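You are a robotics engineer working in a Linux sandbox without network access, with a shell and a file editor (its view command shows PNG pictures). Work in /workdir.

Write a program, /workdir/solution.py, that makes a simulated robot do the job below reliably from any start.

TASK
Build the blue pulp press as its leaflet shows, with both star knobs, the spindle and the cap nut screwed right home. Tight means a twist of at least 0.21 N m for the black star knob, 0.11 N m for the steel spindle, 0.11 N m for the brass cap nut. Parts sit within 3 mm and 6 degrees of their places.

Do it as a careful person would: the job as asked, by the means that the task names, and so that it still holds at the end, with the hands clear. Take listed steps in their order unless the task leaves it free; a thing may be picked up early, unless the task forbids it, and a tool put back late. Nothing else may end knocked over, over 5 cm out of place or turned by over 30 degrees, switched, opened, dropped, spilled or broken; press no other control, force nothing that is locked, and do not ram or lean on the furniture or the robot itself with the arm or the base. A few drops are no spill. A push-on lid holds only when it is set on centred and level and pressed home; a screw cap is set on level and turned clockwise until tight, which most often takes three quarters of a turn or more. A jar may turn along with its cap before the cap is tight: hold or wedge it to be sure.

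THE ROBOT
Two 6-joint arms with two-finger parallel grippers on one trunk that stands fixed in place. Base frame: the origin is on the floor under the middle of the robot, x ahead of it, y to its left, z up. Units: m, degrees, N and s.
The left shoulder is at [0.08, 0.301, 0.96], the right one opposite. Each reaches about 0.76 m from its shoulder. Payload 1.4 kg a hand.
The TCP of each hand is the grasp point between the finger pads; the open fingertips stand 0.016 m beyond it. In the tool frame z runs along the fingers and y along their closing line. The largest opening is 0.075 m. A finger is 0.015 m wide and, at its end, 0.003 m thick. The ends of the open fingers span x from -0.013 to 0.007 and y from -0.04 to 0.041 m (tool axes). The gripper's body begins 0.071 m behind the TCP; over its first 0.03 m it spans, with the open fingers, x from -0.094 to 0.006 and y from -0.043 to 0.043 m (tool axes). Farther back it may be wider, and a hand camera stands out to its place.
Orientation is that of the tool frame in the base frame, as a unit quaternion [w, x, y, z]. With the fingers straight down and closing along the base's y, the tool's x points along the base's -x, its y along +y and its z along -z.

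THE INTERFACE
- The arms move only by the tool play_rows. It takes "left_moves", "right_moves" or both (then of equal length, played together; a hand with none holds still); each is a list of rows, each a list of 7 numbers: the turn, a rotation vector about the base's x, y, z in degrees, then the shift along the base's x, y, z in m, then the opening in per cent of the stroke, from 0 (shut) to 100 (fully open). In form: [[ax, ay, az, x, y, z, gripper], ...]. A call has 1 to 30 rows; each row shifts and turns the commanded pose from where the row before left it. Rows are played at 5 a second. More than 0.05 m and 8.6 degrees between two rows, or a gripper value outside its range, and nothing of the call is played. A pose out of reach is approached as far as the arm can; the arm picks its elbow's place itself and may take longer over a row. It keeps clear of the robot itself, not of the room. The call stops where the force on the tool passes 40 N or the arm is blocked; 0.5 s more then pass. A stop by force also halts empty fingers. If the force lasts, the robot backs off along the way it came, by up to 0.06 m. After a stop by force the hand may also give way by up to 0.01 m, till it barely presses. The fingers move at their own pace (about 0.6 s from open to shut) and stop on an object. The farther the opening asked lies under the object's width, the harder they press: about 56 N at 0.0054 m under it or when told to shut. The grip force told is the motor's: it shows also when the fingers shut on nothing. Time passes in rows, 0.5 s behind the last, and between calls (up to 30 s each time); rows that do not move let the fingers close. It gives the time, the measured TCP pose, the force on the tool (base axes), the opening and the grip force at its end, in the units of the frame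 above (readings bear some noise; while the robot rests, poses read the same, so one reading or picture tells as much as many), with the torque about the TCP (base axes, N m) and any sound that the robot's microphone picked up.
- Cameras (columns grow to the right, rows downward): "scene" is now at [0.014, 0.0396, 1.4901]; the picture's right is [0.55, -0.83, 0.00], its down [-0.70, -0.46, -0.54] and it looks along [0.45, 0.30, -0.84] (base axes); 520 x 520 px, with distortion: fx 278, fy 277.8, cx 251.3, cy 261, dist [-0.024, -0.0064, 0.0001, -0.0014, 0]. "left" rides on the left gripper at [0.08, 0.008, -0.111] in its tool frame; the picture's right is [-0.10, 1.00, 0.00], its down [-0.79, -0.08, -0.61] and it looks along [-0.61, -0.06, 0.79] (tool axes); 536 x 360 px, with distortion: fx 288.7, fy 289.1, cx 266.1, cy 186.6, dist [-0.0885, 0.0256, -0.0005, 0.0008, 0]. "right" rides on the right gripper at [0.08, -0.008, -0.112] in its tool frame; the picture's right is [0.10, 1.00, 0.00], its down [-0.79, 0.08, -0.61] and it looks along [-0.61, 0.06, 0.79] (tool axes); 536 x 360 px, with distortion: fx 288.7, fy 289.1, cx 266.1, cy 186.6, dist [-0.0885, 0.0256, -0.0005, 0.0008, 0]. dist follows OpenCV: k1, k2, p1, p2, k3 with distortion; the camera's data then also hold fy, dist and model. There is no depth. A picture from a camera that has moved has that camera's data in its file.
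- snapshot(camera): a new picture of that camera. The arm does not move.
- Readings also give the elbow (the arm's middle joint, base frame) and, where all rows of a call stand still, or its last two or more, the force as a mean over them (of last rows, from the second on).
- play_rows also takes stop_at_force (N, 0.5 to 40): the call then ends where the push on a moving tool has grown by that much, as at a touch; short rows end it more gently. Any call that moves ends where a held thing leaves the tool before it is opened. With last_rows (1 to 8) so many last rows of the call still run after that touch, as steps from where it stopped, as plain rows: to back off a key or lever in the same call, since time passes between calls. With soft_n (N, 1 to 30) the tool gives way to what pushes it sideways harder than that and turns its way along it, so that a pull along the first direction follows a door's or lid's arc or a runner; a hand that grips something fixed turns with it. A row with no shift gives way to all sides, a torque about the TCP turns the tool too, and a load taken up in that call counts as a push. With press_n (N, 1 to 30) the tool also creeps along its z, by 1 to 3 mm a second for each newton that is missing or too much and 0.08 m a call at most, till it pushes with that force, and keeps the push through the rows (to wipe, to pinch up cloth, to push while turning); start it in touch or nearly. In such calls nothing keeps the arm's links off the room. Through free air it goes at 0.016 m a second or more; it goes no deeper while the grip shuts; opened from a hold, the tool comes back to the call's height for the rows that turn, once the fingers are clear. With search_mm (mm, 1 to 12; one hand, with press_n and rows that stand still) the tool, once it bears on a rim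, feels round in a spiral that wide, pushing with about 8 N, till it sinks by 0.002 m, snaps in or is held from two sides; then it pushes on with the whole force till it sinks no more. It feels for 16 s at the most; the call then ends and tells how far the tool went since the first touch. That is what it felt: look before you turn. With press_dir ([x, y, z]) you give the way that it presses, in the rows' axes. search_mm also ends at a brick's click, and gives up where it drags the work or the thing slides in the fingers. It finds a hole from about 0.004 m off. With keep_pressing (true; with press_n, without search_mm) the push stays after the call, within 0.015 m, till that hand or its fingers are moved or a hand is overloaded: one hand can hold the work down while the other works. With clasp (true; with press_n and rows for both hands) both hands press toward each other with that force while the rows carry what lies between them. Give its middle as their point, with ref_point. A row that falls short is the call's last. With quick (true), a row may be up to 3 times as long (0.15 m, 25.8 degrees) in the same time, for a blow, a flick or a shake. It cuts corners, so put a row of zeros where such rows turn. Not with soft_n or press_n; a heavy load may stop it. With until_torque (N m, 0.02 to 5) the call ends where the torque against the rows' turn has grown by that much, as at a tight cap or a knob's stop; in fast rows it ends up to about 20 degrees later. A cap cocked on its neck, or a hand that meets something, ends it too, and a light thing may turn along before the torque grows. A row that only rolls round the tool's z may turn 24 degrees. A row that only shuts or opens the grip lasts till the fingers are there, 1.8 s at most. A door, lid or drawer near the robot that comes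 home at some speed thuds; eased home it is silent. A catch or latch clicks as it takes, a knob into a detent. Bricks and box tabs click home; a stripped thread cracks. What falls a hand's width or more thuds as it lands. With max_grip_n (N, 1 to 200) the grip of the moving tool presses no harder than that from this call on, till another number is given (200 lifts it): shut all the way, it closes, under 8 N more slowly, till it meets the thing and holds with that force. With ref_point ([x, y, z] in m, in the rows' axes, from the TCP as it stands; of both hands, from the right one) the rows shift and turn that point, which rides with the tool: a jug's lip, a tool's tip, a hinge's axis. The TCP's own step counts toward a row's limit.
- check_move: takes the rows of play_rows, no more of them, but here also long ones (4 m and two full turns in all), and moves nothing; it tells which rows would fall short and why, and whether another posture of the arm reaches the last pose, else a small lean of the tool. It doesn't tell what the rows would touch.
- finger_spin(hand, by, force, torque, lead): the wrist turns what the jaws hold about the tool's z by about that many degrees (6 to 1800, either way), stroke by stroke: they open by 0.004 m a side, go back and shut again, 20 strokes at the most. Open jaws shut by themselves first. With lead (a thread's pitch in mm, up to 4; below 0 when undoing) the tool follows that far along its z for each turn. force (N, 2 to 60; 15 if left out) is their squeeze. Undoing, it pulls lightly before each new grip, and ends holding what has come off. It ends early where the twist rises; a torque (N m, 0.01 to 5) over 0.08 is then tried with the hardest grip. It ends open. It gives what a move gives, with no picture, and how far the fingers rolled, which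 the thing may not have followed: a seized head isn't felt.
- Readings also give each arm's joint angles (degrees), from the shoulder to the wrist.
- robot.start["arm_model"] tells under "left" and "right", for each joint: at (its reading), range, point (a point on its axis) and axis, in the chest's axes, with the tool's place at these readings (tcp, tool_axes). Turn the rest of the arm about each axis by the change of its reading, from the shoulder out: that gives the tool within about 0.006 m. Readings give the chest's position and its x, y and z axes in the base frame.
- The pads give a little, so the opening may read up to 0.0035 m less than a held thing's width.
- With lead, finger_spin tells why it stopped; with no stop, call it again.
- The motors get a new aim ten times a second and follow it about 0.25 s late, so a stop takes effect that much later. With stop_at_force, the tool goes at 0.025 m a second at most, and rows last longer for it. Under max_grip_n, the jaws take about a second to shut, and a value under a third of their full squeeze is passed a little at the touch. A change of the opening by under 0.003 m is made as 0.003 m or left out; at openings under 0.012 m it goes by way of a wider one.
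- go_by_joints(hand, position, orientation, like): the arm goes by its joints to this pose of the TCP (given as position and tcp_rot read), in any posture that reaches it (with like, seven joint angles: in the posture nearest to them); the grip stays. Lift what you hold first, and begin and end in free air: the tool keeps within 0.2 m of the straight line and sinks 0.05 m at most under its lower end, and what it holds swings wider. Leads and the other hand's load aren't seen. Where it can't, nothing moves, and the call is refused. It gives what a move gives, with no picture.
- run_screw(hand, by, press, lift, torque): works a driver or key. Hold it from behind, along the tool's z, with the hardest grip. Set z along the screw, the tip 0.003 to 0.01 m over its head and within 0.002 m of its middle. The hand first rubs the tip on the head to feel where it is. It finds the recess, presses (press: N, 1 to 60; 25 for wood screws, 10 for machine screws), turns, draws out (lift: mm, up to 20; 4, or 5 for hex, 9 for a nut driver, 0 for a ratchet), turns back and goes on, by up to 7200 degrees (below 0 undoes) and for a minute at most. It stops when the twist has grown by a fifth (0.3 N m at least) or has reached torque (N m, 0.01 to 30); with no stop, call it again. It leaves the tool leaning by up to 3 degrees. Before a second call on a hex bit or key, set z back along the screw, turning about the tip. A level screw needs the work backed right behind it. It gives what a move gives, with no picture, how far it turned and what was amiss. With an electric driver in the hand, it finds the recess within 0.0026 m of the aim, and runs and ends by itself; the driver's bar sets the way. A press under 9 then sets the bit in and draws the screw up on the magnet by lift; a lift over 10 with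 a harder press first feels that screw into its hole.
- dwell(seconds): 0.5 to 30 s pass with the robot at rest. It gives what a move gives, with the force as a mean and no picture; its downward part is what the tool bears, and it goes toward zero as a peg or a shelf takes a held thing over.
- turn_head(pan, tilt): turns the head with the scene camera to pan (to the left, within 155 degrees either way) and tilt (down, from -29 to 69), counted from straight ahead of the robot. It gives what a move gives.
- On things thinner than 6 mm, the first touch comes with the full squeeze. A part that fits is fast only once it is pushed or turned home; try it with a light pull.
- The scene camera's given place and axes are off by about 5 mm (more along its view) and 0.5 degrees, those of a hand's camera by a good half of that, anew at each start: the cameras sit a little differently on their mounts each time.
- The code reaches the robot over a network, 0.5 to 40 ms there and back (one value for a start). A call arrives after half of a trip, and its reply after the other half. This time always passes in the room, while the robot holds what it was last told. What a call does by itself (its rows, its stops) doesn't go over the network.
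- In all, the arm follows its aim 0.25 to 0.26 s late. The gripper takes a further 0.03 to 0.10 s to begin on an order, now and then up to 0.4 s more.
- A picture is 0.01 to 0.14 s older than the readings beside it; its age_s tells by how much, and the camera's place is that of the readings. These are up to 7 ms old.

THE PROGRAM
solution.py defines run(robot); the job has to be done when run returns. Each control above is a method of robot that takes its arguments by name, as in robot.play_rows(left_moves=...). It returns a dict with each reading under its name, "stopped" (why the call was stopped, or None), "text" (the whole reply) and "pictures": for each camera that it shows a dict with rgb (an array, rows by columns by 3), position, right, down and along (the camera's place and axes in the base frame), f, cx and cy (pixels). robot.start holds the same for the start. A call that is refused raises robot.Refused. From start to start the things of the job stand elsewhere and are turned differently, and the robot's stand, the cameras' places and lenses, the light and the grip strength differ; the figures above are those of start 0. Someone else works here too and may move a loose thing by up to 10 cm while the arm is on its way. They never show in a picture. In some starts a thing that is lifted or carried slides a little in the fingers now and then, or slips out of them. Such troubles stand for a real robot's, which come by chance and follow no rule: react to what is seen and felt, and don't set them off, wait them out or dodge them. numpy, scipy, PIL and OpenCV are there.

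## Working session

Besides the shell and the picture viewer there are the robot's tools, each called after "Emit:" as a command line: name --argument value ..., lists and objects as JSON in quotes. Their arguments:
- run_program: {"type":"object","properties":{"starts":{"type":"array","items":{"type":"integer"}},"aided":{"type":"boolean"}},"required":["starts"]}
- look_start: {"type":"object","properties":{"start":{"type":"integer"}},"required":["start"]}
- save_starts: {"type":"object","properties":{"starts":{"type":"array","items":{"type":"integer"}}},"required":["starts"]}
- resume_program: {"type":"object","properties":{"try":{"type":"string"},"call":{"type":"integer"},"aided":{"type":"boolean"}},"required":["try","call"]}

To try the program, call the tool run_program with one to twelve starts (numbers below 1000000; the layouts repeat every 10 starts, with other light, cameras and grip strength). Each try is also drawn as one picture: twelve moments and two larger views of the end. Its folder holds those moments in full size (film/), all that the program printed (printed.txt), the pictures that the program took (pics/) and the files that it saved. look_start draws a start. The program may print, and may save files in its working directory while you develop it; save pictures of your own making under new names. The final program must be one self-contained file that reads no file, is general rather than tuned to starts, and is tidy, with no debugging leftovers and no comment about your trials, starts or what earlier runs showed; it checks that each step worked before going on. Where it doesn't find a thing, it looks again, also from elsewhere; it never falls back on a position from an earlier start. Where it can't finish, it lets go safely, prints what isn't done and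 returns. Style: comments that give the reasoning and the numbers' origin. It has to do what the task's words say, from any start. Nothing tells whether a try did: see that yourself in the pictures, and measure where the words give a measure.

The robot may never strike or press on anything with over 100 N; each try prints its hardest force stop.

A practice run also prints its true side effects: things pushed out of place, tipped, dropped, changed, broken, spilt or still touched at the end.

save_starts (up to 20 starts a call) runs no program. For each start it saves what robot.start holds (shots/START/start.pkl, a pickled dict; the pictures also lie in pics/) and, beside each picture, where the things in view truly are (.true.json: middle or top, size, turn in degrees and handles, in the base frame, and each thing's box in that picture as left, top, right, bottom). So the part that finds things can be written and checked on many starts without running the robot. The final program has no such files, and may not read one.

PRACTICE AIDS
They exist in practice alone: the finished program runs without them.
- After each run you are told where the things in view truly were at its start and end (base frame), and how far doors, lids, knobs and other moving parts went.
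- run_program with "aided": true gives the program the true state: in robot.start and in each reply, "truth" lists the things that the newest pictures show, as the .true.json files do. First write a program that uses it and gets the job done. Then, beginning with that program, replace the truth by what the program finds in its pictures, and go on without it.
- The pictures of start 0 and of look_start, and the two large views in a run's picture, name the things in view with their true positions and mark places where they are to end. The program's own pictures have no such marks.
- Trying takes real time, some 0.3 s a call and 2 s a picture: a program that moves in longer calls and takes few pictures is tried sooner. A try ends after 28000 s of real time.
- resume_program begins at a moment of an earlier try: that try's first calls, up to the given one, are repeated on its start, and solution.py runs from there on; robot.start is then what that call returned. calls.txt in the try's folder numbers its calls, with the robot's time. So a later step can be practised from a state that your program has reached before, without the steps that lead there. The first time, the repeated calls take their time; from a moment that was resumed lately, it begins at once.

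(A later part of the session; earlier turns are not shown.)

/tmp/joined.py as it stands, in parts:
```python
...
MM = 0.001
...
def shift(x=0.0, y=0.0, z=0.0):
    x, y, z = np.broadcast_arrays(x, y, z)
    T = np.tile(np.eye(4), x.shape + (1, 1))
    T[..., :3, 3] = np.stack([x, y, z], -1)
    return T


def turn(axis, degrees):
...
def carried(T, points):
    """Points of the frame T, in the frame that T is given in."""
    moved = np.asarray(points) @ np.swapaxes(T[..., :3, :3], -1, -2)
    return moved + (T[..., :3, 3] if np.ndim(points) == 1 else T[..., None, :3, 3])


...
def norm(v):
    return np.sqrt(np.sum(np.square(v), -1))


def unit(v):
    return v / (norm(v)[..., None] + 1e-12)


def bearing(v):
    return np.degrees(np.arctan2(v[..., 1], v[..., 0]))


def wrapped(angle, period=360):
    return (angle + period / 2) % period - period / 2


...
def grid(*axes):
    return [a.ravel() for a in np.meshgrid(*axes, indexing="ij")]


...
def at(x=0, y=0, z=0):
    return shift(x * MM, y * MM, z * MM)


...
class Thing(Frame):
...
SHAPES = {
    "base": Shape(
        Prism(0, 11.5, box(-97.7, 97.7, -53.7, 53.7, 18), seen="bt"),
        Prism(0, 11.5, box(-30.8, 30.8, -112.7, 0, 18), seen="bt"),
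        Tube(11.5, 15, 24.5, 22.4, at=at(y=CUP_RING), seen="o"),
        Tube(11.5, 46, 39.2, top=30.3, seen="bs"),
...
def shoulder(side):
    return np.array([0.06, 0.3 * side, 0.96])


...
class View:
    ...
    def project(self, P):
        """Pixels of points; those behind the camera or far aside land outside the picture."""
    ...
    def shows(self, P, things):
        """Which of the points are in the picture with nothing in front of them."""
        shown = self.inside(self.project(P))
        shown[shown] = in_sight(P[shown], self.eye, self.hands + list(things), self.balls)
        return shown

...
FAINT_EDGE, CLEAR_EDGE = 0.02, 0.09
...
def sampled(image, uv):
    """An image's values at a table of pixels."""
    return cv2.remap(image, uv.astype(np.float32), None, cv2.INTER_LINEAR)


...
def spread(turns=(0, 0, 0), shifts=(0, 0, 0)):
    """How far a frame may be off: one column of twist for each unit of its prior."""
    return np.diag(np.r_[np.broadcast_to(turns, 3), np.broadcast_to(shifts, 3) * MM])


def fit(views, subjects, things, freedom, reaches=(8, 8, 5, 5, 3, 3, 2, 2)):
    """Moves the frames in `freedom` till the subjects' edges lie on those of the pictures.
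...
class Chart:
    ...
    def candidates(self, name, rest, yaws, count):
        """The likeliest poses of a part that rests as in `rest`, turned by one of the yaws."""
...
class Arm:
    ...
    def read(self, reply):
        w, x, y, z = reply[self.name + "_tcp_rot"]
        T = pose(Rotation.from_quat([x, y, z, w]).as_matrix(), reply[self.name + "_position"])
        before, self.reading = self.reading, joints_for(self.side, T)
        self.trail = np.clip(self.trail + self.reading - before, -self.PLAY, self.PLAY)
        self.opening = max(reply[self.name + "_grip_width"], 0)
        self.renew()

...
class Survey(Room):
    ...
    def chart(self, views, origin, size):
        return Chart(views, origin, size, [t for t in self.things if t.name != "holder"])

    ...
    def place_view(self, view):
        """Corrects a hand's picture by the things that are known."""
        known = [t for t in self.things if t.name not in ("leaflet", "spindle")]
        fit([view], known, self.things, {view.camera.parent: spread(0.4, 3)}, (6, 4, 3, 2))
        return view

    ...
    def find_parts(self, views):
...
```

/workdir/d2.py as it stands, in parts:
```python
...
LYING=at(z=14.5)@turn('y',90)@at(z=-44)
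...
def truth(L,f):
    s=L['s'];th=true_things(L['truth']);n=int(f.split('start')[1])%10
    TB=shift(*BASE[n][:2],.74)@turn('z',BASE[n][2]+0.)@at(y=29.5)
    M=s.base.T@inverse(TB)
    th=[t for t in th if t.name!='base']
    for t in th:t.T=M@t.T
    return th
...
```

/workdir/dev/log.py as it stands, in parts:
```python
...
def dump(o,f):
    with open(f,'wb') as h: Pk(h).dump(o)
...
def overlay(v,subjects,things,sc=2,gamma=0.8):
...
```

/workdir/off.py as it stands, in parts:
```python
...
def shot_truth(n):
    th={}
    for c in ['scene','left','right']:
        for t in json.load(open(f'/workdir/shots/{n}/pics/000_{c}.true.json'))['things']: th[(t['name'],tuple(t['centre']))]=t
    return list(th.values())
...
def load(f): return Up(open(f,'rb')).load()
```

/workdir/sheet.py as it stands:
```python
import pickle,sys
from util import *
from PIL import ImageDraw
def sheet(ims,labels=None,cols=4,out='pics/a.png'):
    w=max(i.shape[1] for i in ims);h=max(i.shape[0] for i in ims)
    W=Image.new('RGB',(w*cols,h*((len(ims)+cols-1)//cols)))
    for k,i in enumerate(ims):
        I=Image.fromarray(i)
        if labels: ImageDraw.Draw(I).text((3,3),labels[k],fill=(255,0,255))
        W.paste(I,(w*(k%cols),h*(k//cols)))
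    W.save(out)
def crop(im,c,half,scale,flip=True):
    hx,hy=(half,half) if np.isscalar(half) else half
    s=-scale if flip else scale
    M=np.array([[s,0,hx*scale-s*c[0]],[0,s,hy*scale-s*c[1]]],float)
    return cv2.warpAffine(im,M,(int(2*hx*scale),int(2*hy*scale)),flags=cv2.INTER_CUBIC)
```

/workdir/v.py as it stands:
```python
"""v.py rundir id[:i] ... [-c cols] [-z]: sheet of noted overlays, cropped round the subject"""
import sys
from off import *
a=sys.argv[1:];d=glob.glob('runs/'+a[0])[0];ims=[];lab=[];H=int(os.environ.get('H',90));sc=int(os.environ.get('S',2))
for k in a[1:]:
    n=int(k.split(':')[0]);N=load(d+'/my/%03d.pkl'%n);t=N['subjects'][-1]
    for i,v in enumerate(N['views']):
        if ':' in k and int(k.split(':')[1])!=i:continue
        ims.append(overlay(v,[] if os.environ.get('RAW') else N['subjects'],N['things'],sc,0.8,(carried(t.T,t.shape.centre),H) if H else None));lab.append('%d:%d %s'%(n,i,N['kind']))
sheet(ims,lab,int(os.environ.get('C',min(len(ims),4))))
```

```bash
cd /workdir; cut -c1-250 runs/018_start17/dev.txt
```

```text
000000000000000000000000000000000000000000000000 999999999999999999999999999940000000000000000279
000000000000000000000000000000000000000000000000 999999999999999999999999999720000000000000000059
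000000000000000000000000000000000000000000000000 999999999999999999999999999610000000000000000049
000000000000000000000000000000000000000000000000 999999999999999999999999999400000000000000000028
000000000016666666679500000000000000000000000000 999999999999999999999999998200000000000000000006
000000000666666666679995000000000000000000000000 999999999999999999999999996000000000000000000004
000000006666666666668999400000000000000000000000 899999999999999999999999993000000000000000000002
000000046666666666668999900000000000000000000000 699999999999999999999999971000000000000000000000
000000066666666666667999930000000000000000000000 300999999999799999999999940000000000000000000000
000000066666666666667999970000000000000000000000 100599999951057999999999820000000000000000000000
000000066666666666667899990000000000000000000000 000033333200000333333333300000000000000000000000
000000077777777777777899990000000000000000000000 000000000000000000000000000000000000000000000000
000000177777777777777899970000000000000000000000 000000000000000000000000000000000000000000000000
40.0 180.0 120.0
[505] eye #1 0.34
[507] eye #2 0.77
   trim [[-1.5,-5.5,1.3 -0.0,-1.1,3.1 -0.7,0.1,2.6 -0.4,0.1,2.5 0.2,0.1,1.0]] rot [ 0.7 -1.8  2.2]
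   trim [[-2.9,-2.5,-2.7 0.4,-0.3,-0.7]] rot [-0.2 -0.2 -0.1]
[516] grip [ 0.2  0.2  0.1 -0.3  0.3  1.3] 0.0325
[518] hold #3 0.68 inhand [-0.8 -0.5 10.1] 40.50
[525] sight #4 0.78 0.68 inhand [ 0.4 -0.3  8.2] 41.10
   trim [[-2.1,-0.6,-1.8 -1.9,-0.5,-1.6 -1.9,-0.5,-2.2 -0.3,0.1,-1.2]] rot [ 0.3 -0.1 -0.4]
[532] sight #5 0.76 0.67 inhand [ 0.5 -0.2  7.9] 40.80
[532] miss [ 0.2 -0.2 -2.  -0.5  0.2 -4.1] 0.75
   trim [[-1.7,0.4,5.9 0.6,-0.8,5.4 1.8,-0.2,3.8 0.1,-0.1,-2.1]] rot [ 0.8  0.2 -1.4]
[539] sight #6 0.76 0.71 inhand [ 0.8 -0.2  7.6] 41.00
[539] miss [ 1.   0.2 -4.2 -1.2  0.8 -3. ] 0.86
   trim [[-1.2,0.8,-3.0 -5.5,-1.7,-8.7 -1.0,-0.4,-6.9 -1.5,-0.7,-3.0 -1.4,-0.5,-2.7 0.5,0.2,-0.3 -0.9,-0.2,-6.7 -1.0,-0.4,-2.3 0.9,0.4,-3.2 -1.5,-0.4,-3.2 0.8,0.5,-5.0 -5.0,-1.8,-9.4 2.1,1.6,7.8]] rot [ 0.5 -1.4 -1.1]
[554] sight #7 0.76 0.60 inhand [ 0.  -0.4  7.9] 40.10
[554] miss [-0.6 -1.2  1.3  0.9  0.7  7.9] 5.37
[555] depth 0.0097 [  -1.9   -0.3 -123.1    0.4    0.5   -6.3]
([0.51, -0.045, 0.918], 110.0, 0)
== checkpoint on rod 558 t 905.1
0 t 911.8 ([0.51, -0.045, 0.917], -5.0, 0) [-0.2 -0.6 -0.6 -0.3  1.6  1.6] [ 0.4  0.2 -0.6  0.6  0.8  0.9] [-0.06, 0.13, 0.08] 0.0322 t: 911.8 []
     back [ 0.5  0.  -0.3 -0.3  0.7 -4.4]
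1 t 928.0 ([0.51, -0.045, 0.917], -125.0, 0) [ 0.1  0.3 -0.5  0.3  1.5 -2.4] [ 0.1  1.  -1.4  1.  -0.1  0.8] [-0.05, 0.12, 0.12] 0.0325  []
     back [ 0.4 -0.2 -0.  -0.6  1.9 -2.2]
2 t 944.1 ([0.51, -0.045, 0.916], 115.0, 0) [-0.  -0.3 -0.7  0.8  1.4 -0.3] [ 0.2  0.7 -1.1  0.7  0.5  0.9] [-0.08, 0.11, 0.11] 0.0325  []
     back [ 0.1 -0.3 -0.1 -1.3 -0.5 -0.8]
3 t 960.1 ([0.51, -0.045, 0.916], -5.0, 0) [ 0.2  0.  -0.6 -0.4  1.9  1.2] [ 0.2  0.7 -1.5  1.3  0.1  1. ] [-0.04, 0.15, 0.11] 0.0325  []
     back [-0.1  0.2 -0.2 -2.8 -0.4 -1.4]
4 t 976.2 ([0.51, -0.045, 0.916], -125.0, 0) [ 0.2 -0.4 -0.6 -0.4  2.   1. ] [ 0.3  0.2 -0.6  0.5  0.3  1. ] [0.0, 0.13, 0.13] 0.0325  []
     back [-0.2  0.2 -0.1 -3.6 -2.6 -1.7]
5 t 992.3 ([0.51, -0.045, 0.915], 116.0, 0) [ 0.2  0.3 -0.5 -1.9  2.6  0.7] [ 0.3  0.6 -1.4  1.5 -0.1  1.1] [-0.06, 0.08, 0.09] 0.0325  []
     back [-0.2  0.2 -0.1 -4.1 -1.8 -3.4]
6 t 1008.5 ([0.51, -0.045, 0.915], -4.0, 0) [ 0.1  0.2 -0.4 -1.4  2.3  0.1] [ 0.3  0.5 -1.1  1.1  0.   0.8] [-0.05, 0.12, 0.13] 0.0325  []
     back [-0.   0.1  0.2 -3.2 -1.3 -1.8]
7 t 1024.6 ([0.51, -0.045, 0.914], -124.0, 0) [-0.  -0.1 -0.2 -1.   2.2  0.5] [ 0.3  0.3 -0.6  0.5  0.2  0.5] [0.03, 0.02, 0.12] 0.0325  []
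     back [-0.2  0.5 -0.  -3.3 -1.3 -2.9]
8 t 1040.6 ([0.51, -0.045, 0.914], 116.0, 0) [ 0.3  0.3 -0.4 -1.3  2.2 -0.3] [ 0.2  0.5 -1.   1.  -0.2  0.9] [-0.04, 0.14, 0.1] 0.0325  []
     back [-0.1  0.3 -0.  -4.4 -1.4 -3.7]
9 t 1056.7 ([0.51, -0.045, 0.914], -4.0, 0) [ 0.1  0.1 -0.4 -1.2  2.1 -0.9] [ 0.3  0.4 -0.6  0.7  0.1  0.8] [0.05, 0.1, 0.1] 0.0325  []
     back [ 0.   0.4  0.2 -4.3 -0.7 -2.9]
10 t 1072.7 ([0.51, -0.045, 0.913], -123.0, 0) [ 0.1 -0.1 -0.6 -0.8  2.  -0.6] [ 0.3  0.5 -0.7  0.7  0.2  1. ] [-0.01, 0.09, 0.09] 0.0325  []
     back [-0.1  0.3 -0.2 -4.1 -1.5 -4.2]
11 t 1088.8 ([0.51, -0.045, 0.913], 117.0, 0) [-0.2  0.2 -0.9 -1.3  2.4 -1.3] [ 0.4  1.2 -2.   1.9  0.4  1.5] [-0.04, 0.12, 0.09] 0.0325  []
     back [-0.1  0.5 -0.1 -4.6 -0.7 -3.1]
12 t 1104.9 ([0.51, -0.045, 0.912], -2.0, 0) [ 0.1 -0.3 -0.6 -0.5  1.9  0.4] [ 0.3  0.3 -0.6  0.6  0.4  1. ] [-0.02, 0.15, 0.13] 0.0325  []
     back [-0.2  0.4 -0.  -3.8 -1.4 -3.5]
13 t 1120.9 ([0.51, -0.045, 0.912], -122.0, 0) [-0.1  0.  -0.3 -1.2  2.2 -0.4] [ 0.3  0.5 -0.8  0.8  0.2  0.7] [0.08, 0.05, 0.09] 0.0325  []
     back [-0.   0.1  0.1 -4.6 -1.6 -3.1]
14 t 1137.0 ([0.51, -0.045, 0.912], 137.0, 0) [ 0.4  0.4 -0.2 -5.1  4.6 -0.5] [ 0.6  0.  -0.2  0.9 -0.3  1.1] [0.01, 0.12, 0.12] 0.0319  []
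     back [-0.1  0.5 -0.1 -3.7 -1.6 -2.8]
15 t 1152.8 ([0.51, -0.045, 0.911], 83.0, 0) [ 0.3  0.5 -0.3 -6.   4.9  0.1] [ 0.7  0.1 -0.5  1.5 -0.2  1.5] [-0.06, 0.11, 0.22] 0.0322  []
     back [-0.   0.6  0.3 -4.5 -0.6 -1.9]
16 t 1168.9 ([0.51, -0.045, 0.911], 41.0, 0) [ 0.1 -0.4 -0.5 -2.5  2.7  1.3] [ 0.5 -0.2  0.2  0.3  0.5  1.1] [0.06, 0.05, 0.15] 0.0322  []
     back [-0.2  0.4 -0.1 -5.  -3.  -2.8]
17 t 1185.2 ([0.51, -0.045, 0.911], 0.0, 0) [  0.3   1.8   1.1 -12.8   8.8  -0.4] [ 1.2 -0.3 -0.   2.  -1.2  0.7] [0.03, 0.04, 0.16] 0.0295  []
     back [ 0.1  0.5  0.2 -4.2 -0.4 -3.9]
18 t 1201.8 ([0.51, -0.045, 0.911], -34.0, 0) [  0.3   2.1   1.4 -13.7   9.6  -1.7] [ 1.3 -0.3  0.1  1.9 -1.4  0.4] [0.08, 0.0, 0.1] 0.0285  []
     back [-0.2  0.4 -0.2 -4.1 -2.  -2.9]
19 t 1218.5 ([0.51, -0.045, 0.911], -69.0, 0) [  0.1   1.9   1.7 -12.3   8.9  -0.5] [ 1.2 -0.4  0.1  1.7 -1.3 -0.1] [0.09, 0.05, 0.01] 0.0301  []
     back [-0.3  0.3  0.  -5.3 -1.4 -3.8]
20 t 1234.9 ([0.51, -0.045, 0.911], -102.0, 0) [  0.6   1.5   0.4 -11.9   8.1  -0.5] [ 1.1 -0.3 -0.   2.  -1.1  1.4] [0.01, 0.02, 0.17] 0.031  []
     back [ 0.1  0.5 -0.1 -4.2 -1.9 -3.2]
21 t 1251.1 ([0.51, -0.045, 0.911], -165.0, 0) [ 0.4  0.4 -0.2 -5.6  4.6 -0.6] [ 0.7 -0.1  0.1  0.8 -0.3  1.2] [-0.12, 0.08, 0.12] 0.0316  []
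     back [-0.2  0.4 -0.  -5.7 -2.1 -4.9]
22 t 1267.4 ([0.51, -0.045, 0.91], 118.0, 0) [ 0.5  1.  -0.3 -6.7  5.4 -1.9] [ 0.7  0.4 -0.8  1.8 -0.6  1.6] [-0.03, 0.11, 0.27] 0.0325  []
     back [-0.4  0.4 -0.  -6.3 -0.8 -2.8]
23 t 1283.4 ([0.51, -0.045, 0.91], 110.0, 0) [ 0.3  0.7  0.  -8.8  6.4  1.2] [ 1.  -0.2 -0.3  1.7 -0.3  1.4] [0.01, 0.1, 0.32] 0.0316  []
     back [ 0.   0.4  0.  -5.1 -1.6 -3.7]
24 t 1299.5 ([0.51, -0.045, 0.91], 110.0, 0) [  0.1   1.9   0.8 -12.    8.5  -0.6] [ 1.2  0.3 -1.   2.7 -1.   0.9] [0.02, 0.04, 0.14] 0.031  []
     back [-0.1  0.5 -0.1 -4.8 -1.9 -4.4]
25 t 1315.5 ([0.51, -0.045, 0.91], 110.0, 0) [  0.2   1.7   0.9 -12.4   8.8  -0.8] [ 1.2 -0.1 -0.2  2.1 -1.   0.8] [0.08, 0.0, 0.06] 0.0304  []
     back [-0.2  0.1  0.2 -4.2 -0.4 -3.5]
26 t 1331.6 ([0.51, -0.045, 0.91], 110.0, 0) [  0.    1.5   1.3 -12.6   9.   -0.4] [ 1.3 -0.5  0.3  1.6 -0.9  0.5] [0.08, 0.02, 0.07] 0.0304  []
     back [ 0.   0.5  0.2 -4.2 -1.9 -4.9]
Traceback (most recent call last):
  File "solution.py", line 1846, in run
    arm.move(Q,1.2,free=False,push=np.array([0,0,0,0,0,-2.]))
    ~~~~~~~~^^^^^^^^^^^^^^^^^^^^^^^^^^^^^^^^^^^^^^^^^^^^^^^^^
  File "solution.py", line 1746, in move
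    q0=self.q.copy();_move(self,corners,pace,free,**k)
                     ~~~~~^^^^^^^^^^^^^^^^^^^^^^^^^^^^
  File "solution.py", line 1036, in move
    self.play(self.aims_along(path, push), rest)
    ~~~~~~~~~^^^^^^^^^^^^^^^^^^^^^^^^^^^^^^^^^^^
  File "solution.py", line 1004, in play
    raise Mishap(f"the {self.name} arm stopped: {reply['stopped']}")
<run_path>.Mishap: the right arm stopped: stopped in row 22 (right hand): the held thing left the tool; the commanded pose is now the measured one
```

```bash
cd /workdir && for d in 016 017 018; do ls -l --time-style=full-iso runs/${d}_start17/my/001.pkl runs/${d}_start17/dev.txt runs/${d}_start17/solution.py runs/${d}_start17/film.png | awk '{print $7,$9}'; ls -lt --time-style=full-iso runs/${d}_start17/pics | sed -n '2p;$p'| awk '{print $7,$9}'; done
```

```text
04:41:28.088561294 runs/016_start17/dev.txt
00:00:00.000000000 runs/016_start17/film.png
04:28:32.527915600 runs/016_start17/my/001.pkl
04:28:25.694883578 runs/016_start17/solution.py
00:00:00.000000000 061_left.json
00:00:00.000000000 553_left.png
05:00:45.883495130 runs/017_start17/dev.txt
00:00:00.000000000 runs/017_start17/film.png
04:58:53.265787217 runs/017_start17/my/001.pkl
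04:43:26.042386918 runs/017_start17/solution.py
00:00:00.000000000 554_left.json
00:00:00.000000000 624_right.png
05:21:25.708761497 runs/018_start17/dev.txt
00:00:00.000000000 runs/018_start17/film.png
05:03:00.592041611 runs/018_start17/my/001.pkl
05:02:51.678201259 runs/018_start17/solution.py
00:00:00.000000000 555_left.json
00:00:00.000000000 753_right.png
```

```bash
cd /workdir
cat d2.py | head -30; cat d9.py; ls runs; python3 - <<'E'
from off import *
for n in range(10):
    T=shot_truth(n);b=[t for t in T if 'base' in t['name']]
    for t in T:
        if t['name'].endswith('spindle'):
            c=np.array(t['centre']);d=[norm((c-shoulder(s))[:2]) for s in(1,-1)];s=(1,-1)[np.argmin(d)]
            print(n,t['centre'],t['yaw'],t['tilt'],'d %.3f'%min(d),'rel %.0f'%wrapped(t['yaw']-bearing(c-shoulder(s))),t.get('size'))
E
```

```text
from off import *
from c3 import BASE
import sys
LYING=at(z=14.5)@turn('y',90)@at(z=-44)
YAWS=dict(knob=range(0,72,12),dish=range(0,360,10),yoke=range(0,180,5),holder=range(0,360,5),spindle=range(0,360,6))
def truth(L,f):
    s=L['s'];th=true_things(L['truth']);n=int(f.split('start')[1])%10
    TB=shift(*BASE[n][:2],.74)@turn('z',BASE[n][2]+0.)@at(y=29.5)
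    M=s.base.T@inverse(TB)
    th=[t for t in th if t.name!='base']
    for t in th:t.T=M@t.T
    return th
if __name__=='__main__':
  for f in sys.argv[1:]:
    L=load(f+'/log.pkl');s=L['s'];V=L['V'];th=truth(L,f)
    fit([V[0]],[s.base],[s.base],{s.head:spread(0.5,5)})
    t0=time.time()
    ch=Chart(V,s.base.T@shift(0,-0.0),(1.1,0.6))
    print(f)
    for name in os.environ.get('N',','.join(MADE_OF)).split(','):
        if name=='base':continue
        C=ch.candidates(name,LYING if name=='spindle' else np.eye(4),YAWS.get(name,[0]),8)
        tt=[t for t in th if t.name==name]
        d=[min([norm(carried(T,SHAPES[name].centre)-carried(t.T,t.shape.centre))*1e3 for t in tt]+[999]) for T in C]
        print('  ',name,len(tt),np.array(d).round().astype(int),np.array(ch.merits),round(time.time()-t0,1));ch.merits=[]


from d2 import *
import io,contextlib
ims=[]
for f in sys.argv[1:]:
    L=load(f+'/log.pkl');s=L['s'];V=L['V'];th=truth(L,f)
    fit([V[0]],[s.base],[s.base],{s.head:spread(0.5,5)})
    t0=time.time();o=io.StringIO()
    with contextlib.redirect_stdout(o): s.find_parts(V)
    print(f,o.getvalue().replace('\n',' ').replace('np.float64(','').replace(')','').replace('0.','.').replace(',',''),round(time.time()-t0))
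    print('   off:',[(t.name,round(d)) for t in th for d in[min([norm(carried(u.T,u.shape.centre)-carried(t.T,t.shape.centre))*1e3 for u in s.things if u.name==t.name]+[999])] if d>5])
    im=overlay(V[0],s.things,s.things,2);uv=(V[0].project(s.clutter.data)*2).astype(int).clip(0,1039)[::3];im[uv[:,1],uv[:,0]]=(255,0,255);c=(V[0].project(s.base.T[:3,3])*2).astype(int)
    ims.append(cv2.getRectSubPix(im,(640,330),(float(c[0]-30),float(c[1]))))
sheet(ims,None,2)
002_start1
003_start4
004_start0
005_start0
005_start5
006_start1
007_start4
008_start4
009_start0
009_start1
009_start2
009_start6
010_start0
010_start1
010_start2
010_start3
010_start4
010_start5
010_start6
010_start7
010_start8
010_start9
011_start10
011_start12
011_start17
011_start18
011_start19
012_start11
012_start4
013_start4
014_start10
014_start17
015_start17
016_start17
017_start17
018_start17
0 [0.571, 0.36, 0.755] 88.0 90 d 0.515 rel 81 [0.029, 0.029, 0.086]
1 [0.615, -0.276, 0.755] 53.0 90 d 0.556 rel 51 [0.029, 0.029, 0.086]
2 [0.74, -0.087, 0.754] 140.0 90 d 0.713 rel 123 [0.029, 0.029, 0.086]
3 [0.522, -0.238, 0.762] 27.0 90 d 0.466 rel 19 [0.029, 0.029, 0.086]
4 [0.628, -0.234, 0.755] 86.0 90 d 0.572 rel 79 [0.029, 0.029, 0.086]
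5 [0.63, -0.213, 0.755] -85.0 90 d 0.577 rel -94 [0.029, 0.029, 0.086]
6 [0.635, -0.06, 0.755] 172.0 90 d 0.623 rel 149 [0.029, 0.029, 0.086]
7 [0.608, -0.123, 0.755] -104.0 90 d 0.576 rel -122 [0.029, 0.029, 0.086]
8 [0.661, -0.271, 0.755] -5.0 90 d 0.602 rel -8 [0.029, 0.029, 0.086]
9 [0.551, 0.193, 0.754] -105.0 90 d 0.503 rel -93 [0.029, 0.029, 0.086]
```

```bash
cd /workdir && cat > s1.py <<'E'
from d2 import *
ims=[];lab=[]
for f in sorted(glob.glob('runs/010_start*')):
    if not os.path.exists(f+'/log.pkl'):continue
    L=load(f+'/log.pkl');s=L['s'];V=L['V'];th=truth(L,f)
    sp=[t for t in th if t.name=='spindle'][0];c=carried(sp.T,sp.shape.centre)
    W=sorted([v for v in V if v.shows(c[None],[s.base]).all()],key=lambda v:norm(v.eye-c))[:2]
    for v in W:
        ims.append(overlay(v,[],th,4,.8,(c,40)));lab.append('%s %.2f'%(f[-1],norm(v.eye-c)))
sheet(ims,lab,6)
E
python3 s1.py
```

```text
(no output)
```

View /workdir/pics/a.png

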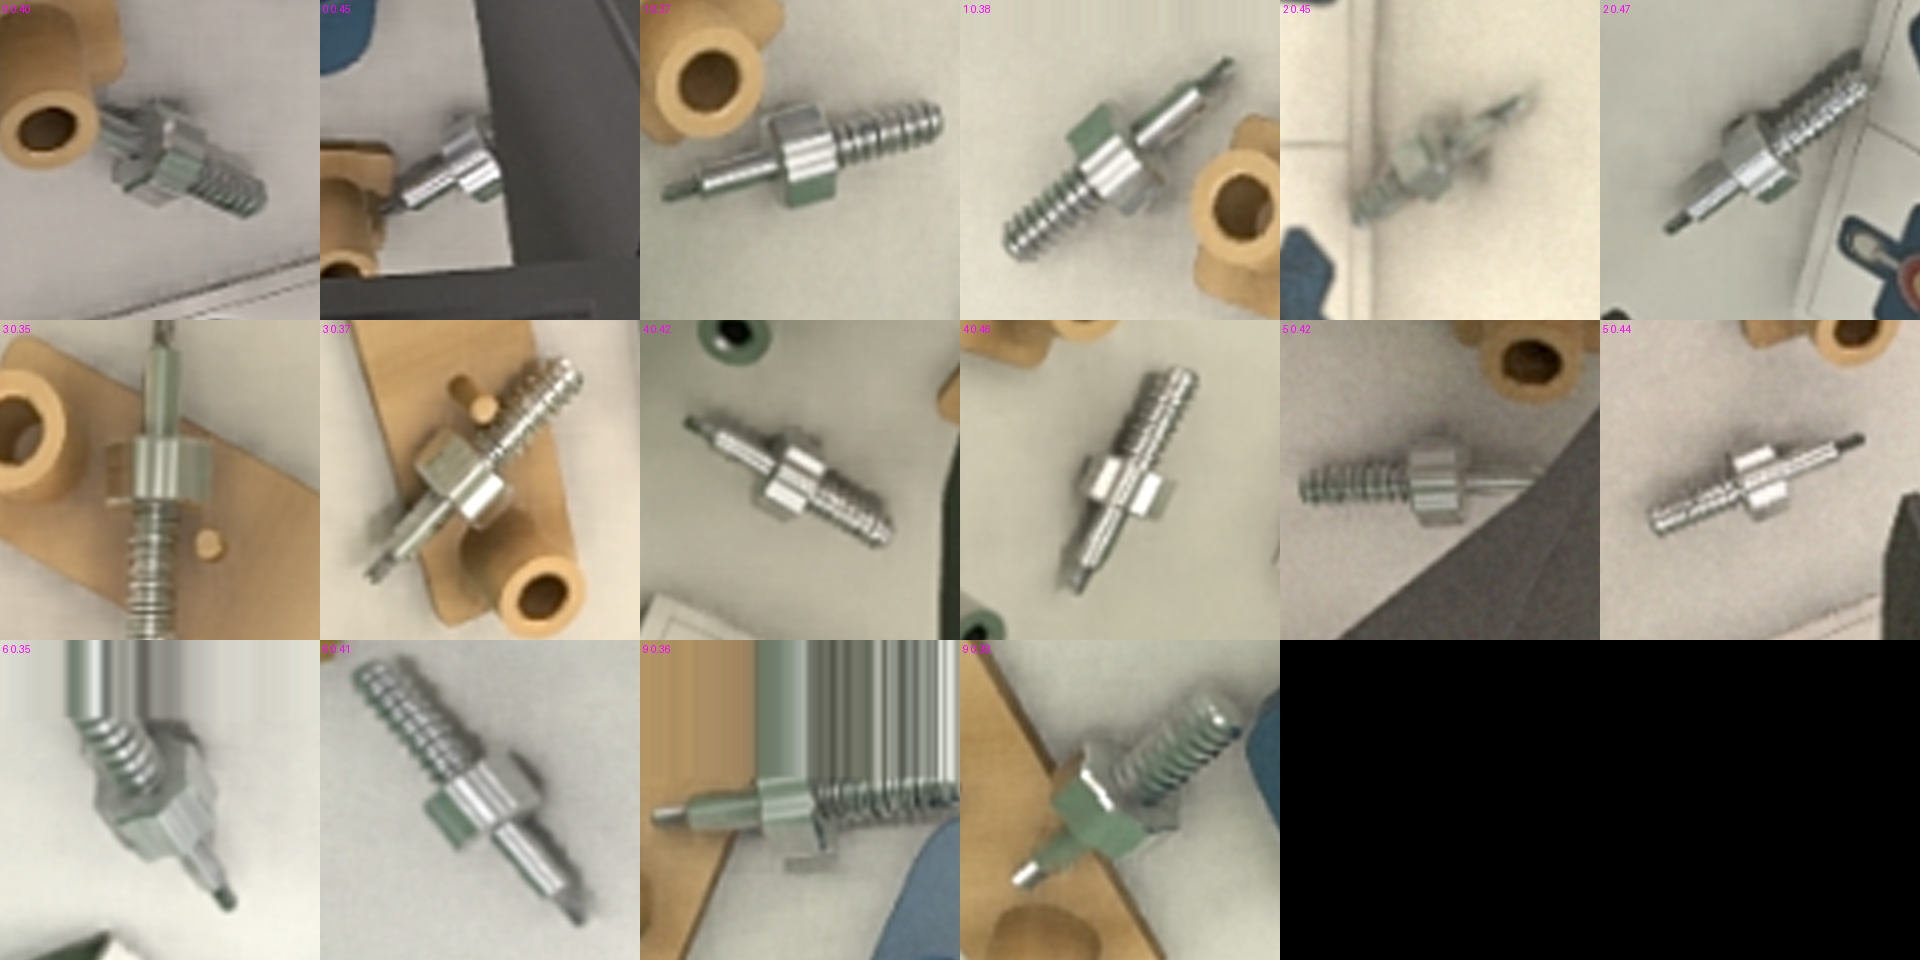

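```bash
cd /workdir && cat > s2.py <<'E'
from d2 import *
import io,contextlib
def tensor(v):
    gx,gy=v.slope
    xx,yy,xy=(cv2.GaussianBlur((a*b).sum(2),(0,0),1.0) for a,b in((gx,gx),(gy,gy),(gx,gy)))
    return np.dstack([xx-yy,2*xy,xx+yy])/(xx+yy+(3*FAINT_EDGE)**2)[...,None]
# z, aside, weight of lengthwise lines, weight of any
W=float(os.environ.get('W',.7))
PR=np.array([(z,y,-1.5,0) for z in range(3,36,6) for y in(-3,3)]+[(z,y,1,0) for z in(40,48) for y in(-14,-6,0,6,14)]+[(z,y,1,0) for z in(57,64,71) for y in(-5,0,5)]+[(81,y,1,0) for y in(-2,2)]
  +[(z,y,0,-W) for z in(6,16,26,61,70,80) for y in(-13,13)]+[(z,y,0,-W) for z,y in((-7,0),(-6,0),(93,0),(44,21),(44,-21))],float)
def merit(ch,T):
    tot=0;ws=.3
    for v,op in zip(ch.views,ch.open):
        c=carried(T[len(T)//2],[0,0,.044])
        if not v.shows(c[None],[]).all():continue
        if not hasattr(v,'tx'):v.tx=tensor(v)
        P=carried(T,np.c_[0*PR[:,:2],PR[:,0]*MM]);ax=T[:,None,:3,2]
        side=unit(np.cross(ax,P-v.eye));uv=v.project(P+side*PR[:,1:2]*MM)
        e=v.project(carried(T,[[0,0,0],[0,0,.086]]));d=e[:,1]-e[:,0];a=np.radians(2*bearing(d))[:,None]
        t=sampled(v.tx,uv);w=sampled(op,uv)*(norm(d)[:,None]/60)**2
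        val=-(t[...,0]*np.cos(a)+t[...,1]*np.sin(a))*PR[:,2]+t[...,2]*PR[:,3]
        tot=tot+(val*w).mean(1);ws=ws+w.mean(1)
    return tot/ws+np.zeros(len(T))
def refine(ch,T):
    c=carried(T,[0,0,.044]);y0=bearing(T[:3,2])
    x,y,w,z=grid(np.arange(-21,22,3.),np.arange(-21,22,3.),np.r_[-24:25:6,156:205:6],[0,7.5])
    for k in range(2):
        TT=shift(c[0]+x*MM,c[1]+y*MM,ch.origin[2,3]+z*MM)@turn('z',y0+w)@LYING
        m=merit(ch,TT);i=m.argmax();T=TT[i];c=carried(T,[0,0,.044]);y0=bearing(T[:3,2])
        if k==0:flip=m[np.abs(wrapped(w-w[i]))>90].max()
        x,y,w,z=grid(np.arange(-3,3.1,1),np.arange(-3,3.1,1),np.arange(-6,7,2.),[0,7.5])
    return m[i],flip,T
ims=[]
for f in sys.argv[1:]:
    if not os.path.exists(f+'/log.pkl'):continue
    L=load(f+'/log.pkl');s=L['s'];V=L['V'];th=truth(L,f)
    sp=[t for t in th if t.name=='spindle'][0];c=carried(sp.T,sp.shape.centre)
    if not os.path.exists(f+'/th.pkl'):
        fit([V[0]],[s.base],[s.base],{s.head:spread(0.5,5)});s.things=[s.base]
        with contextlib.redirect_stdout(io.StringIO()): s.find_parts(V)
        pickle.dump([(t.name,t.T) for t in s.things if t.name!='spindle'],open(f+'/th.pkl','wb'))
    s.things=[Thing(n,SHAPES[n],T) for n,T in pickle.load(open(f+'/th.pkl','rb'))]
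    ch=s.chart(V,s.base.T,(.9,.48));t0=time.time();o=[]
    for T in ch.candidates('spindle',LYING,range(0,180,6),6):
        m,fl,T=refine(ch,T);o.append((m,fl,norm((carried(T,sp.shape.centre)-c)[:2])*1e3,wrapped(bearing(T[:3,2])-bearing(sp.T[:3,2])),(T[2,3]-s.table)*1e3))
    print(f[-7:],' | '.join('%.2f/%.2f %dmm %d° z%d'%x for x in sorted(o,reverse=True)[:4]),round(time.time()-t0))
E
python3 s2.py runs/011_start1[02789] runs/010_start[0-69]
```

```text
start10 0.18/0.06 256mm 137° z14 | 0.15/0.09 259mm 159° z14 | 0.14/-0.03 39mm -3° z21 | 0.11/0.03 33mm -1° z21 9
start12 0.13/0.11 12mm -97° z14 | 0.13/0.11 11mm -97° z14 | 0.13/0.05 306mm 70° z14 | 0.12/0.09 532mm -40° z14 7
start17 0.18/0.07 180mm -102° z14 | 0.15/0.03 34mm 170° z14 | 0.15/0.07 187mm -104° z14 | 0.15/0.02 615mm -110° z14 8
start18 0.19/0.07 113mm 163° z14 | 0.13/0.09 36mm 13° z21 | 0.10/0.05 603mm 143° z21 | 0.10/0.09 681mm 75° z21 7
start19 0.15/0.01 616mm -108° z21 | 0.15/0.06 618mm -98° z21 | 0.13/0.07 29mm 168° z14 | 0.13/0.03 632mm -78° z14 7
_start0 0.17/0.00 576mm 57° z21 | 0.13/0.07 572mm 77° z21 | 0.10/-0.02 34mm 9° z21 | 0.09/-0.00 587mm 147° z14 6
_start1 0.15/-0.01 35mm 13° z14 | 0.15/0.07 36mm 13° z14 | 0.13/0.06 431mm 151° z14 | 0.09/0.08 655mm -153° z14 7
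_start2 0.12/0.08 468mm 16° z14 | 0.12/0.10 17mm -109° z14 | 0.11/0.06 590mm -61° z14 | 0.10/0.09 34mm 68° z14 6
_start3 0.20/0.07 202mm 139° z14 | 0.09/0.04 419mm 171° z14 | 0.09/-0.04 666mm 113° z14 | 0.07/-0.01 638mm 157° z14 7
_start4 0.12/0.01 678mm 58° z14 | 0.12/0.08 13mm -158° z21 | 0.12/0.07 709mm 172° z14 | 0.10/0.07 35mm -146° z14 7
_start5 0.15/0.02 35mm 31° z14 | 0.13/0.09 35mm -17° z14 | 0.12/0.02 654mm -143° z14 | 0.10/0.07 686mm 43° z21 5
_start6 0.26/0.12 573mm -50° z21 | 0.20/0.09 33mm 108° z14 | 0.18/0.01 38mm 86° z14 | 0.14/0.02 651mm -26° z14 7
_start9 0.11/0.05 248mm 162° z14 | 0.09/0.03 550mm 126° z21 | 0.08/0.04 637mm -74° z21 | 0.08/0.07 27mm 82° z14 6
```

```bash
cd /workdir && cat > s3.py <<'E'
src=open('s2.py').read().split('ims=[]')[0];exec(src)
ims=[];lab=[]
for f in sys.argv[1:]:
    L=load(f+'/log.pkl');s=L['s'];V=L['V'];th=truth(L,f)
    sp=[t for t in th if t.name=='spindle'][0];c=carried(sp.T,sp.shape.centre)
    s.things=[Thing(n,SHAPES[n],T) for n,T in pickle.load(open(f+'/th.pkl','rb'))]
    ch=s.chart(V,s.base.T,(.9,.48));print(f,merit(ch,sp.T[None]),merit(ch,(sp.T@at(z=88)@turn('y',180))[None]),refine(ch,sp.T)[:2])
    for v in sorted([v for v in V if v.shows(c[None],[s.base]).all()],key=lambda v:norm(v.eye-c))[:3]:
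        ims.append(overlay(v,[sp],th,3,.8,(c,45)));lab.append('%s %.2f'%(f[-1],norm(v.eye-c)))
        import copy;u=copy.copy(v);t=v.tx;u.rgb=cv2.cvtColor(np.uint8(np.dstack([(np.degrees(np.arctan2(t[...,1],t[...,0]))%360)/2,255*norm(t[...,:2]),255*t[...,2]])),cv2.COLOR_HSV2RGB)
        ims.append(overlay(u,[],th,3,1,(c,45)));lab.append('')
sheet(ims,lab,6)
E
python3 s3.py runs/010_start[145]
```

```text
runs/010_start1 [-0.1] [-0.13] (np.float64(0.12118027577631343), np.float64(0.06529423114562245))
runs/010_start4 [-0.1] [0.01] (np.float64(0.12345840245193385), np.float64(0.05794930517752261))
runs/010_start5 [-0.03] [-0.09] (np.float64(0.08458720180943975), np.float64(0.06495442130751726))
```

View /workdir/pics/a.png

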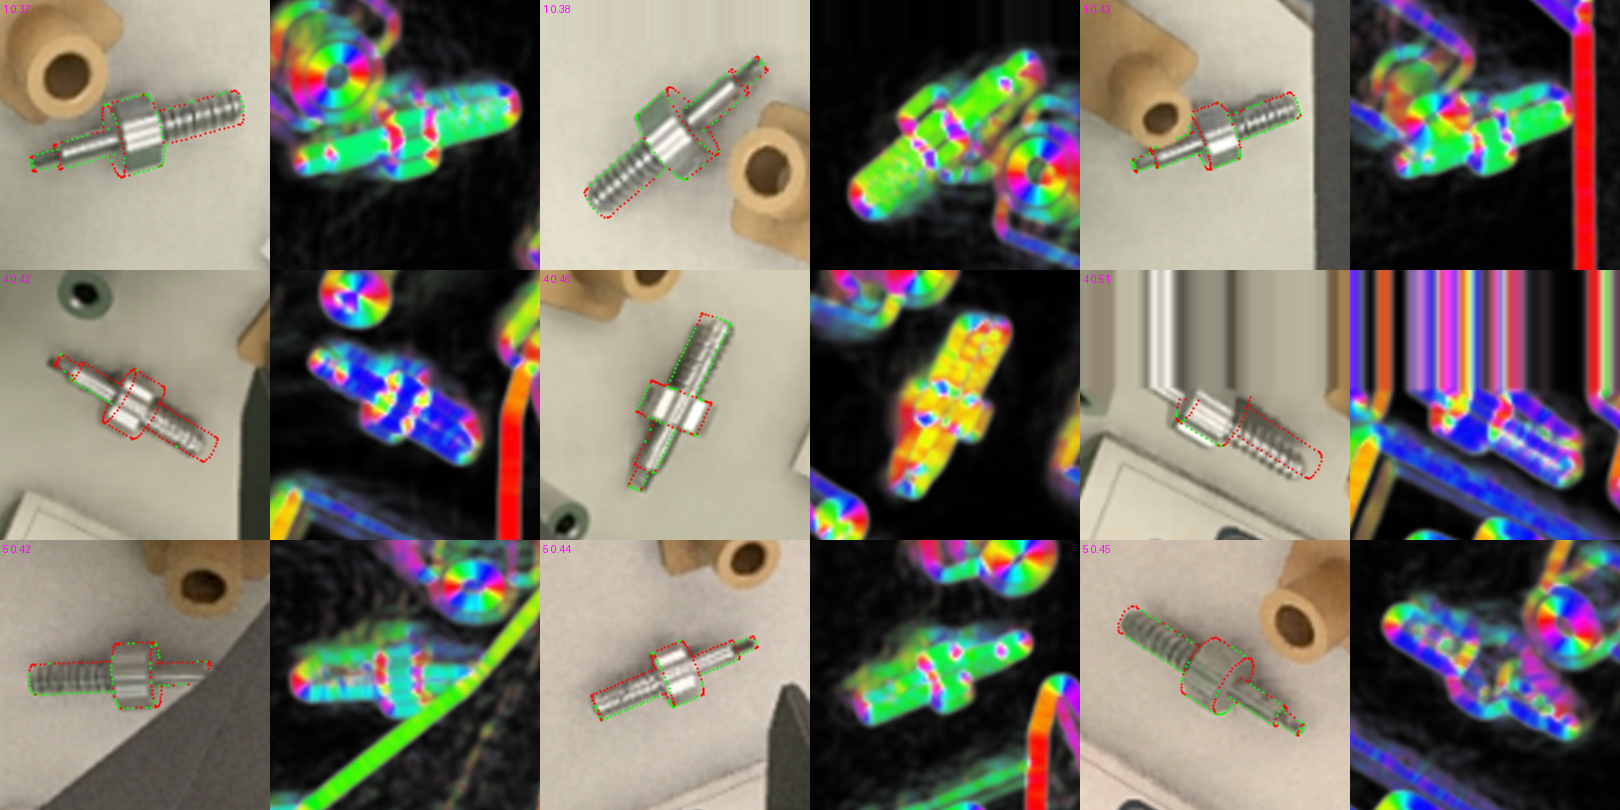

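```bash
cd /workdir && python3 - <<'E'
s=open('s2.py').read()
a=s.index('def tensor');b=s.index('def merit')
s=s[:a]+'''def tensor(v):
    gx,gy=v.slope
    xx,yy,xy=(cv2.GaussianBlur((a*b).sum(2),(0,0),0.8) for a,b in((gx,gx),(gy,gy),(gx,gy)))
    return np.dstack([xx-yy,2*xy,xx+yy])/2
W=float(os.environ.get('W',.5));EP=float(os.environ.get('EP',.04))
PR=np.array([(z,y,.7,.7) for z in range(4,34,7) for y in(-4,4)]+[(44,y,1,-.5) for y in(-13,-7,0,7,13)]+[(z,y,0,1) for z in(36,52) for y in(-10,10)]+[(z,y,1,-1) for z in(59,64,69) for y in(-3,3)]+[(81,0,1,0),(86,0,0,1),(0,0,0,1)]
  +[(z,y,-W,-W) for z in(6,16,26,62,70,80) for y in(-13,13)]+[(z,y,-W,-W) for z,y in((-7,0),(-6,0),(93,0),(92,0),(44,21),(44,-21))],float)
'''+s[b:]
s=s.replace("val=-(t[...,0]*np.cos(a)+t[...,1]*np.sin(a))*PR[:,2]+t[...,2]*PR[:,3]","o=t[...,0]*np.cos(a)+t[...,1]*np.sin(a);L,R=t[...,2]-o,t[...,2]+o;val=L/(L+EP**2)*PR[:,2]+R/(R+EP**2)*PR[:,3]")
s=s.replace("    ch=s.chart(V","    if os.environ.get('PV'):[s.place_view(v) for v in V[-4:]]\n    ch=s.chart(V")
open('s2.py','w').write(s)
E
(PV=1 python3 s2.py runs/011_start1[02789] runs/010_start0 > /tmp/a &  PV=1 python3 s2.py runs/010_start[1-69] > /tmp/b; wait); cat /tmp/a /tmp/b
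```

```text
start10 0.33/0.29 4mm 177° z21 | 0.31/0.20 31mm -165° z21 | 0.25/0.22 33mm -53° z21 | 0.22/0.20 601mm -63° z14 9
start12 0.37/0.21 9mm 104° z14 | 0.32/0.21 10mm 90° z14 | 0.26/0.21 524mm 124° z14 | 0.25/0.23 466mm 28° z14 7
start17 0.38/0.31 3mm -1° z21 | 0.35/0.21 20mm -36° z21 | 0.25/0.22 184mm 64° z14 | 0.23/0.22 202mm -90° z14 8
start18 0.32/0.22 29mm -162° z21 | 0.29/0.24 5mm -174° z21 | 0.27/0.19 123mm -22° z14 | 0.24/0.19 608mm 159° z14 6
start19 0.36/0.26 32mm 40° z14 | 0.36/0.29 29mm 59° z14 | 0.23/0.20 562mm -150° z14 | 0.22/0.22 637mm 107° z14 6
_start0 0.36/0.21 4mm 173° z21 | 0.31/0.15 32mm -167° z14 | 0.23/0.19 592mm -70° z21 | 0.23/0.13 583mm 107° z14 5
_start1 0.36/0.34 2mm 3° z21 | 0.36/0.31 2mm 3° z21 | 0.24/0.22 428mm -21° z14 | 0.22/0.15 521mm 133° z14 6
_start2 0.39/0.23 7mm 102° z14 | 0.24/0.22 453mm 22° z14 | 0.17/0.14 525mm -172° z14 | 0.17/0.16 613mm -38° z21 5
_start3 0.27/0.23 203mm -55° z14 | 0.26/0.15 19mm 107° z14 | 0.21/0.16 637mm -73° z14 | 0.17/0.12 647mm 141° z21 6
_start4 0.40/0.34 4mm 2° z21 | 0.32/0.25 27mm -42° z14 | 0.27/0.23 13mm 170° z21 | 0.21/0.21 671mm 82° z14 7
_start5 0.33/0.32 2mm -1° z14 | 0.24/0.22 16mm -167° z21 | 0.22/0.18 467mm 17° z21 | 0.19/0.14 658mm 69° z21 5
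_start6 0.39/0.35 1mm 92° z14 | 0.31/0.22 37mm -52° z14 | 0.23/0.22 635mm -16° z14 | 0.22/0.23 15mm -52° z14 7
_start9 0.36/0.17 30mm 48° z14 | 0.33/0.17 22mm 26° z14 | 0.30/0.25 22mm 68° z21 | 0.26/0.22 557mm 116° z14 6
```

```bash
cd /workdir && H=70 S=4 C=4 python3 v.py 016_start17 2 3 5:0 5:1 13:1 19:1 26:1 36:1
```

```text
(no output)
```

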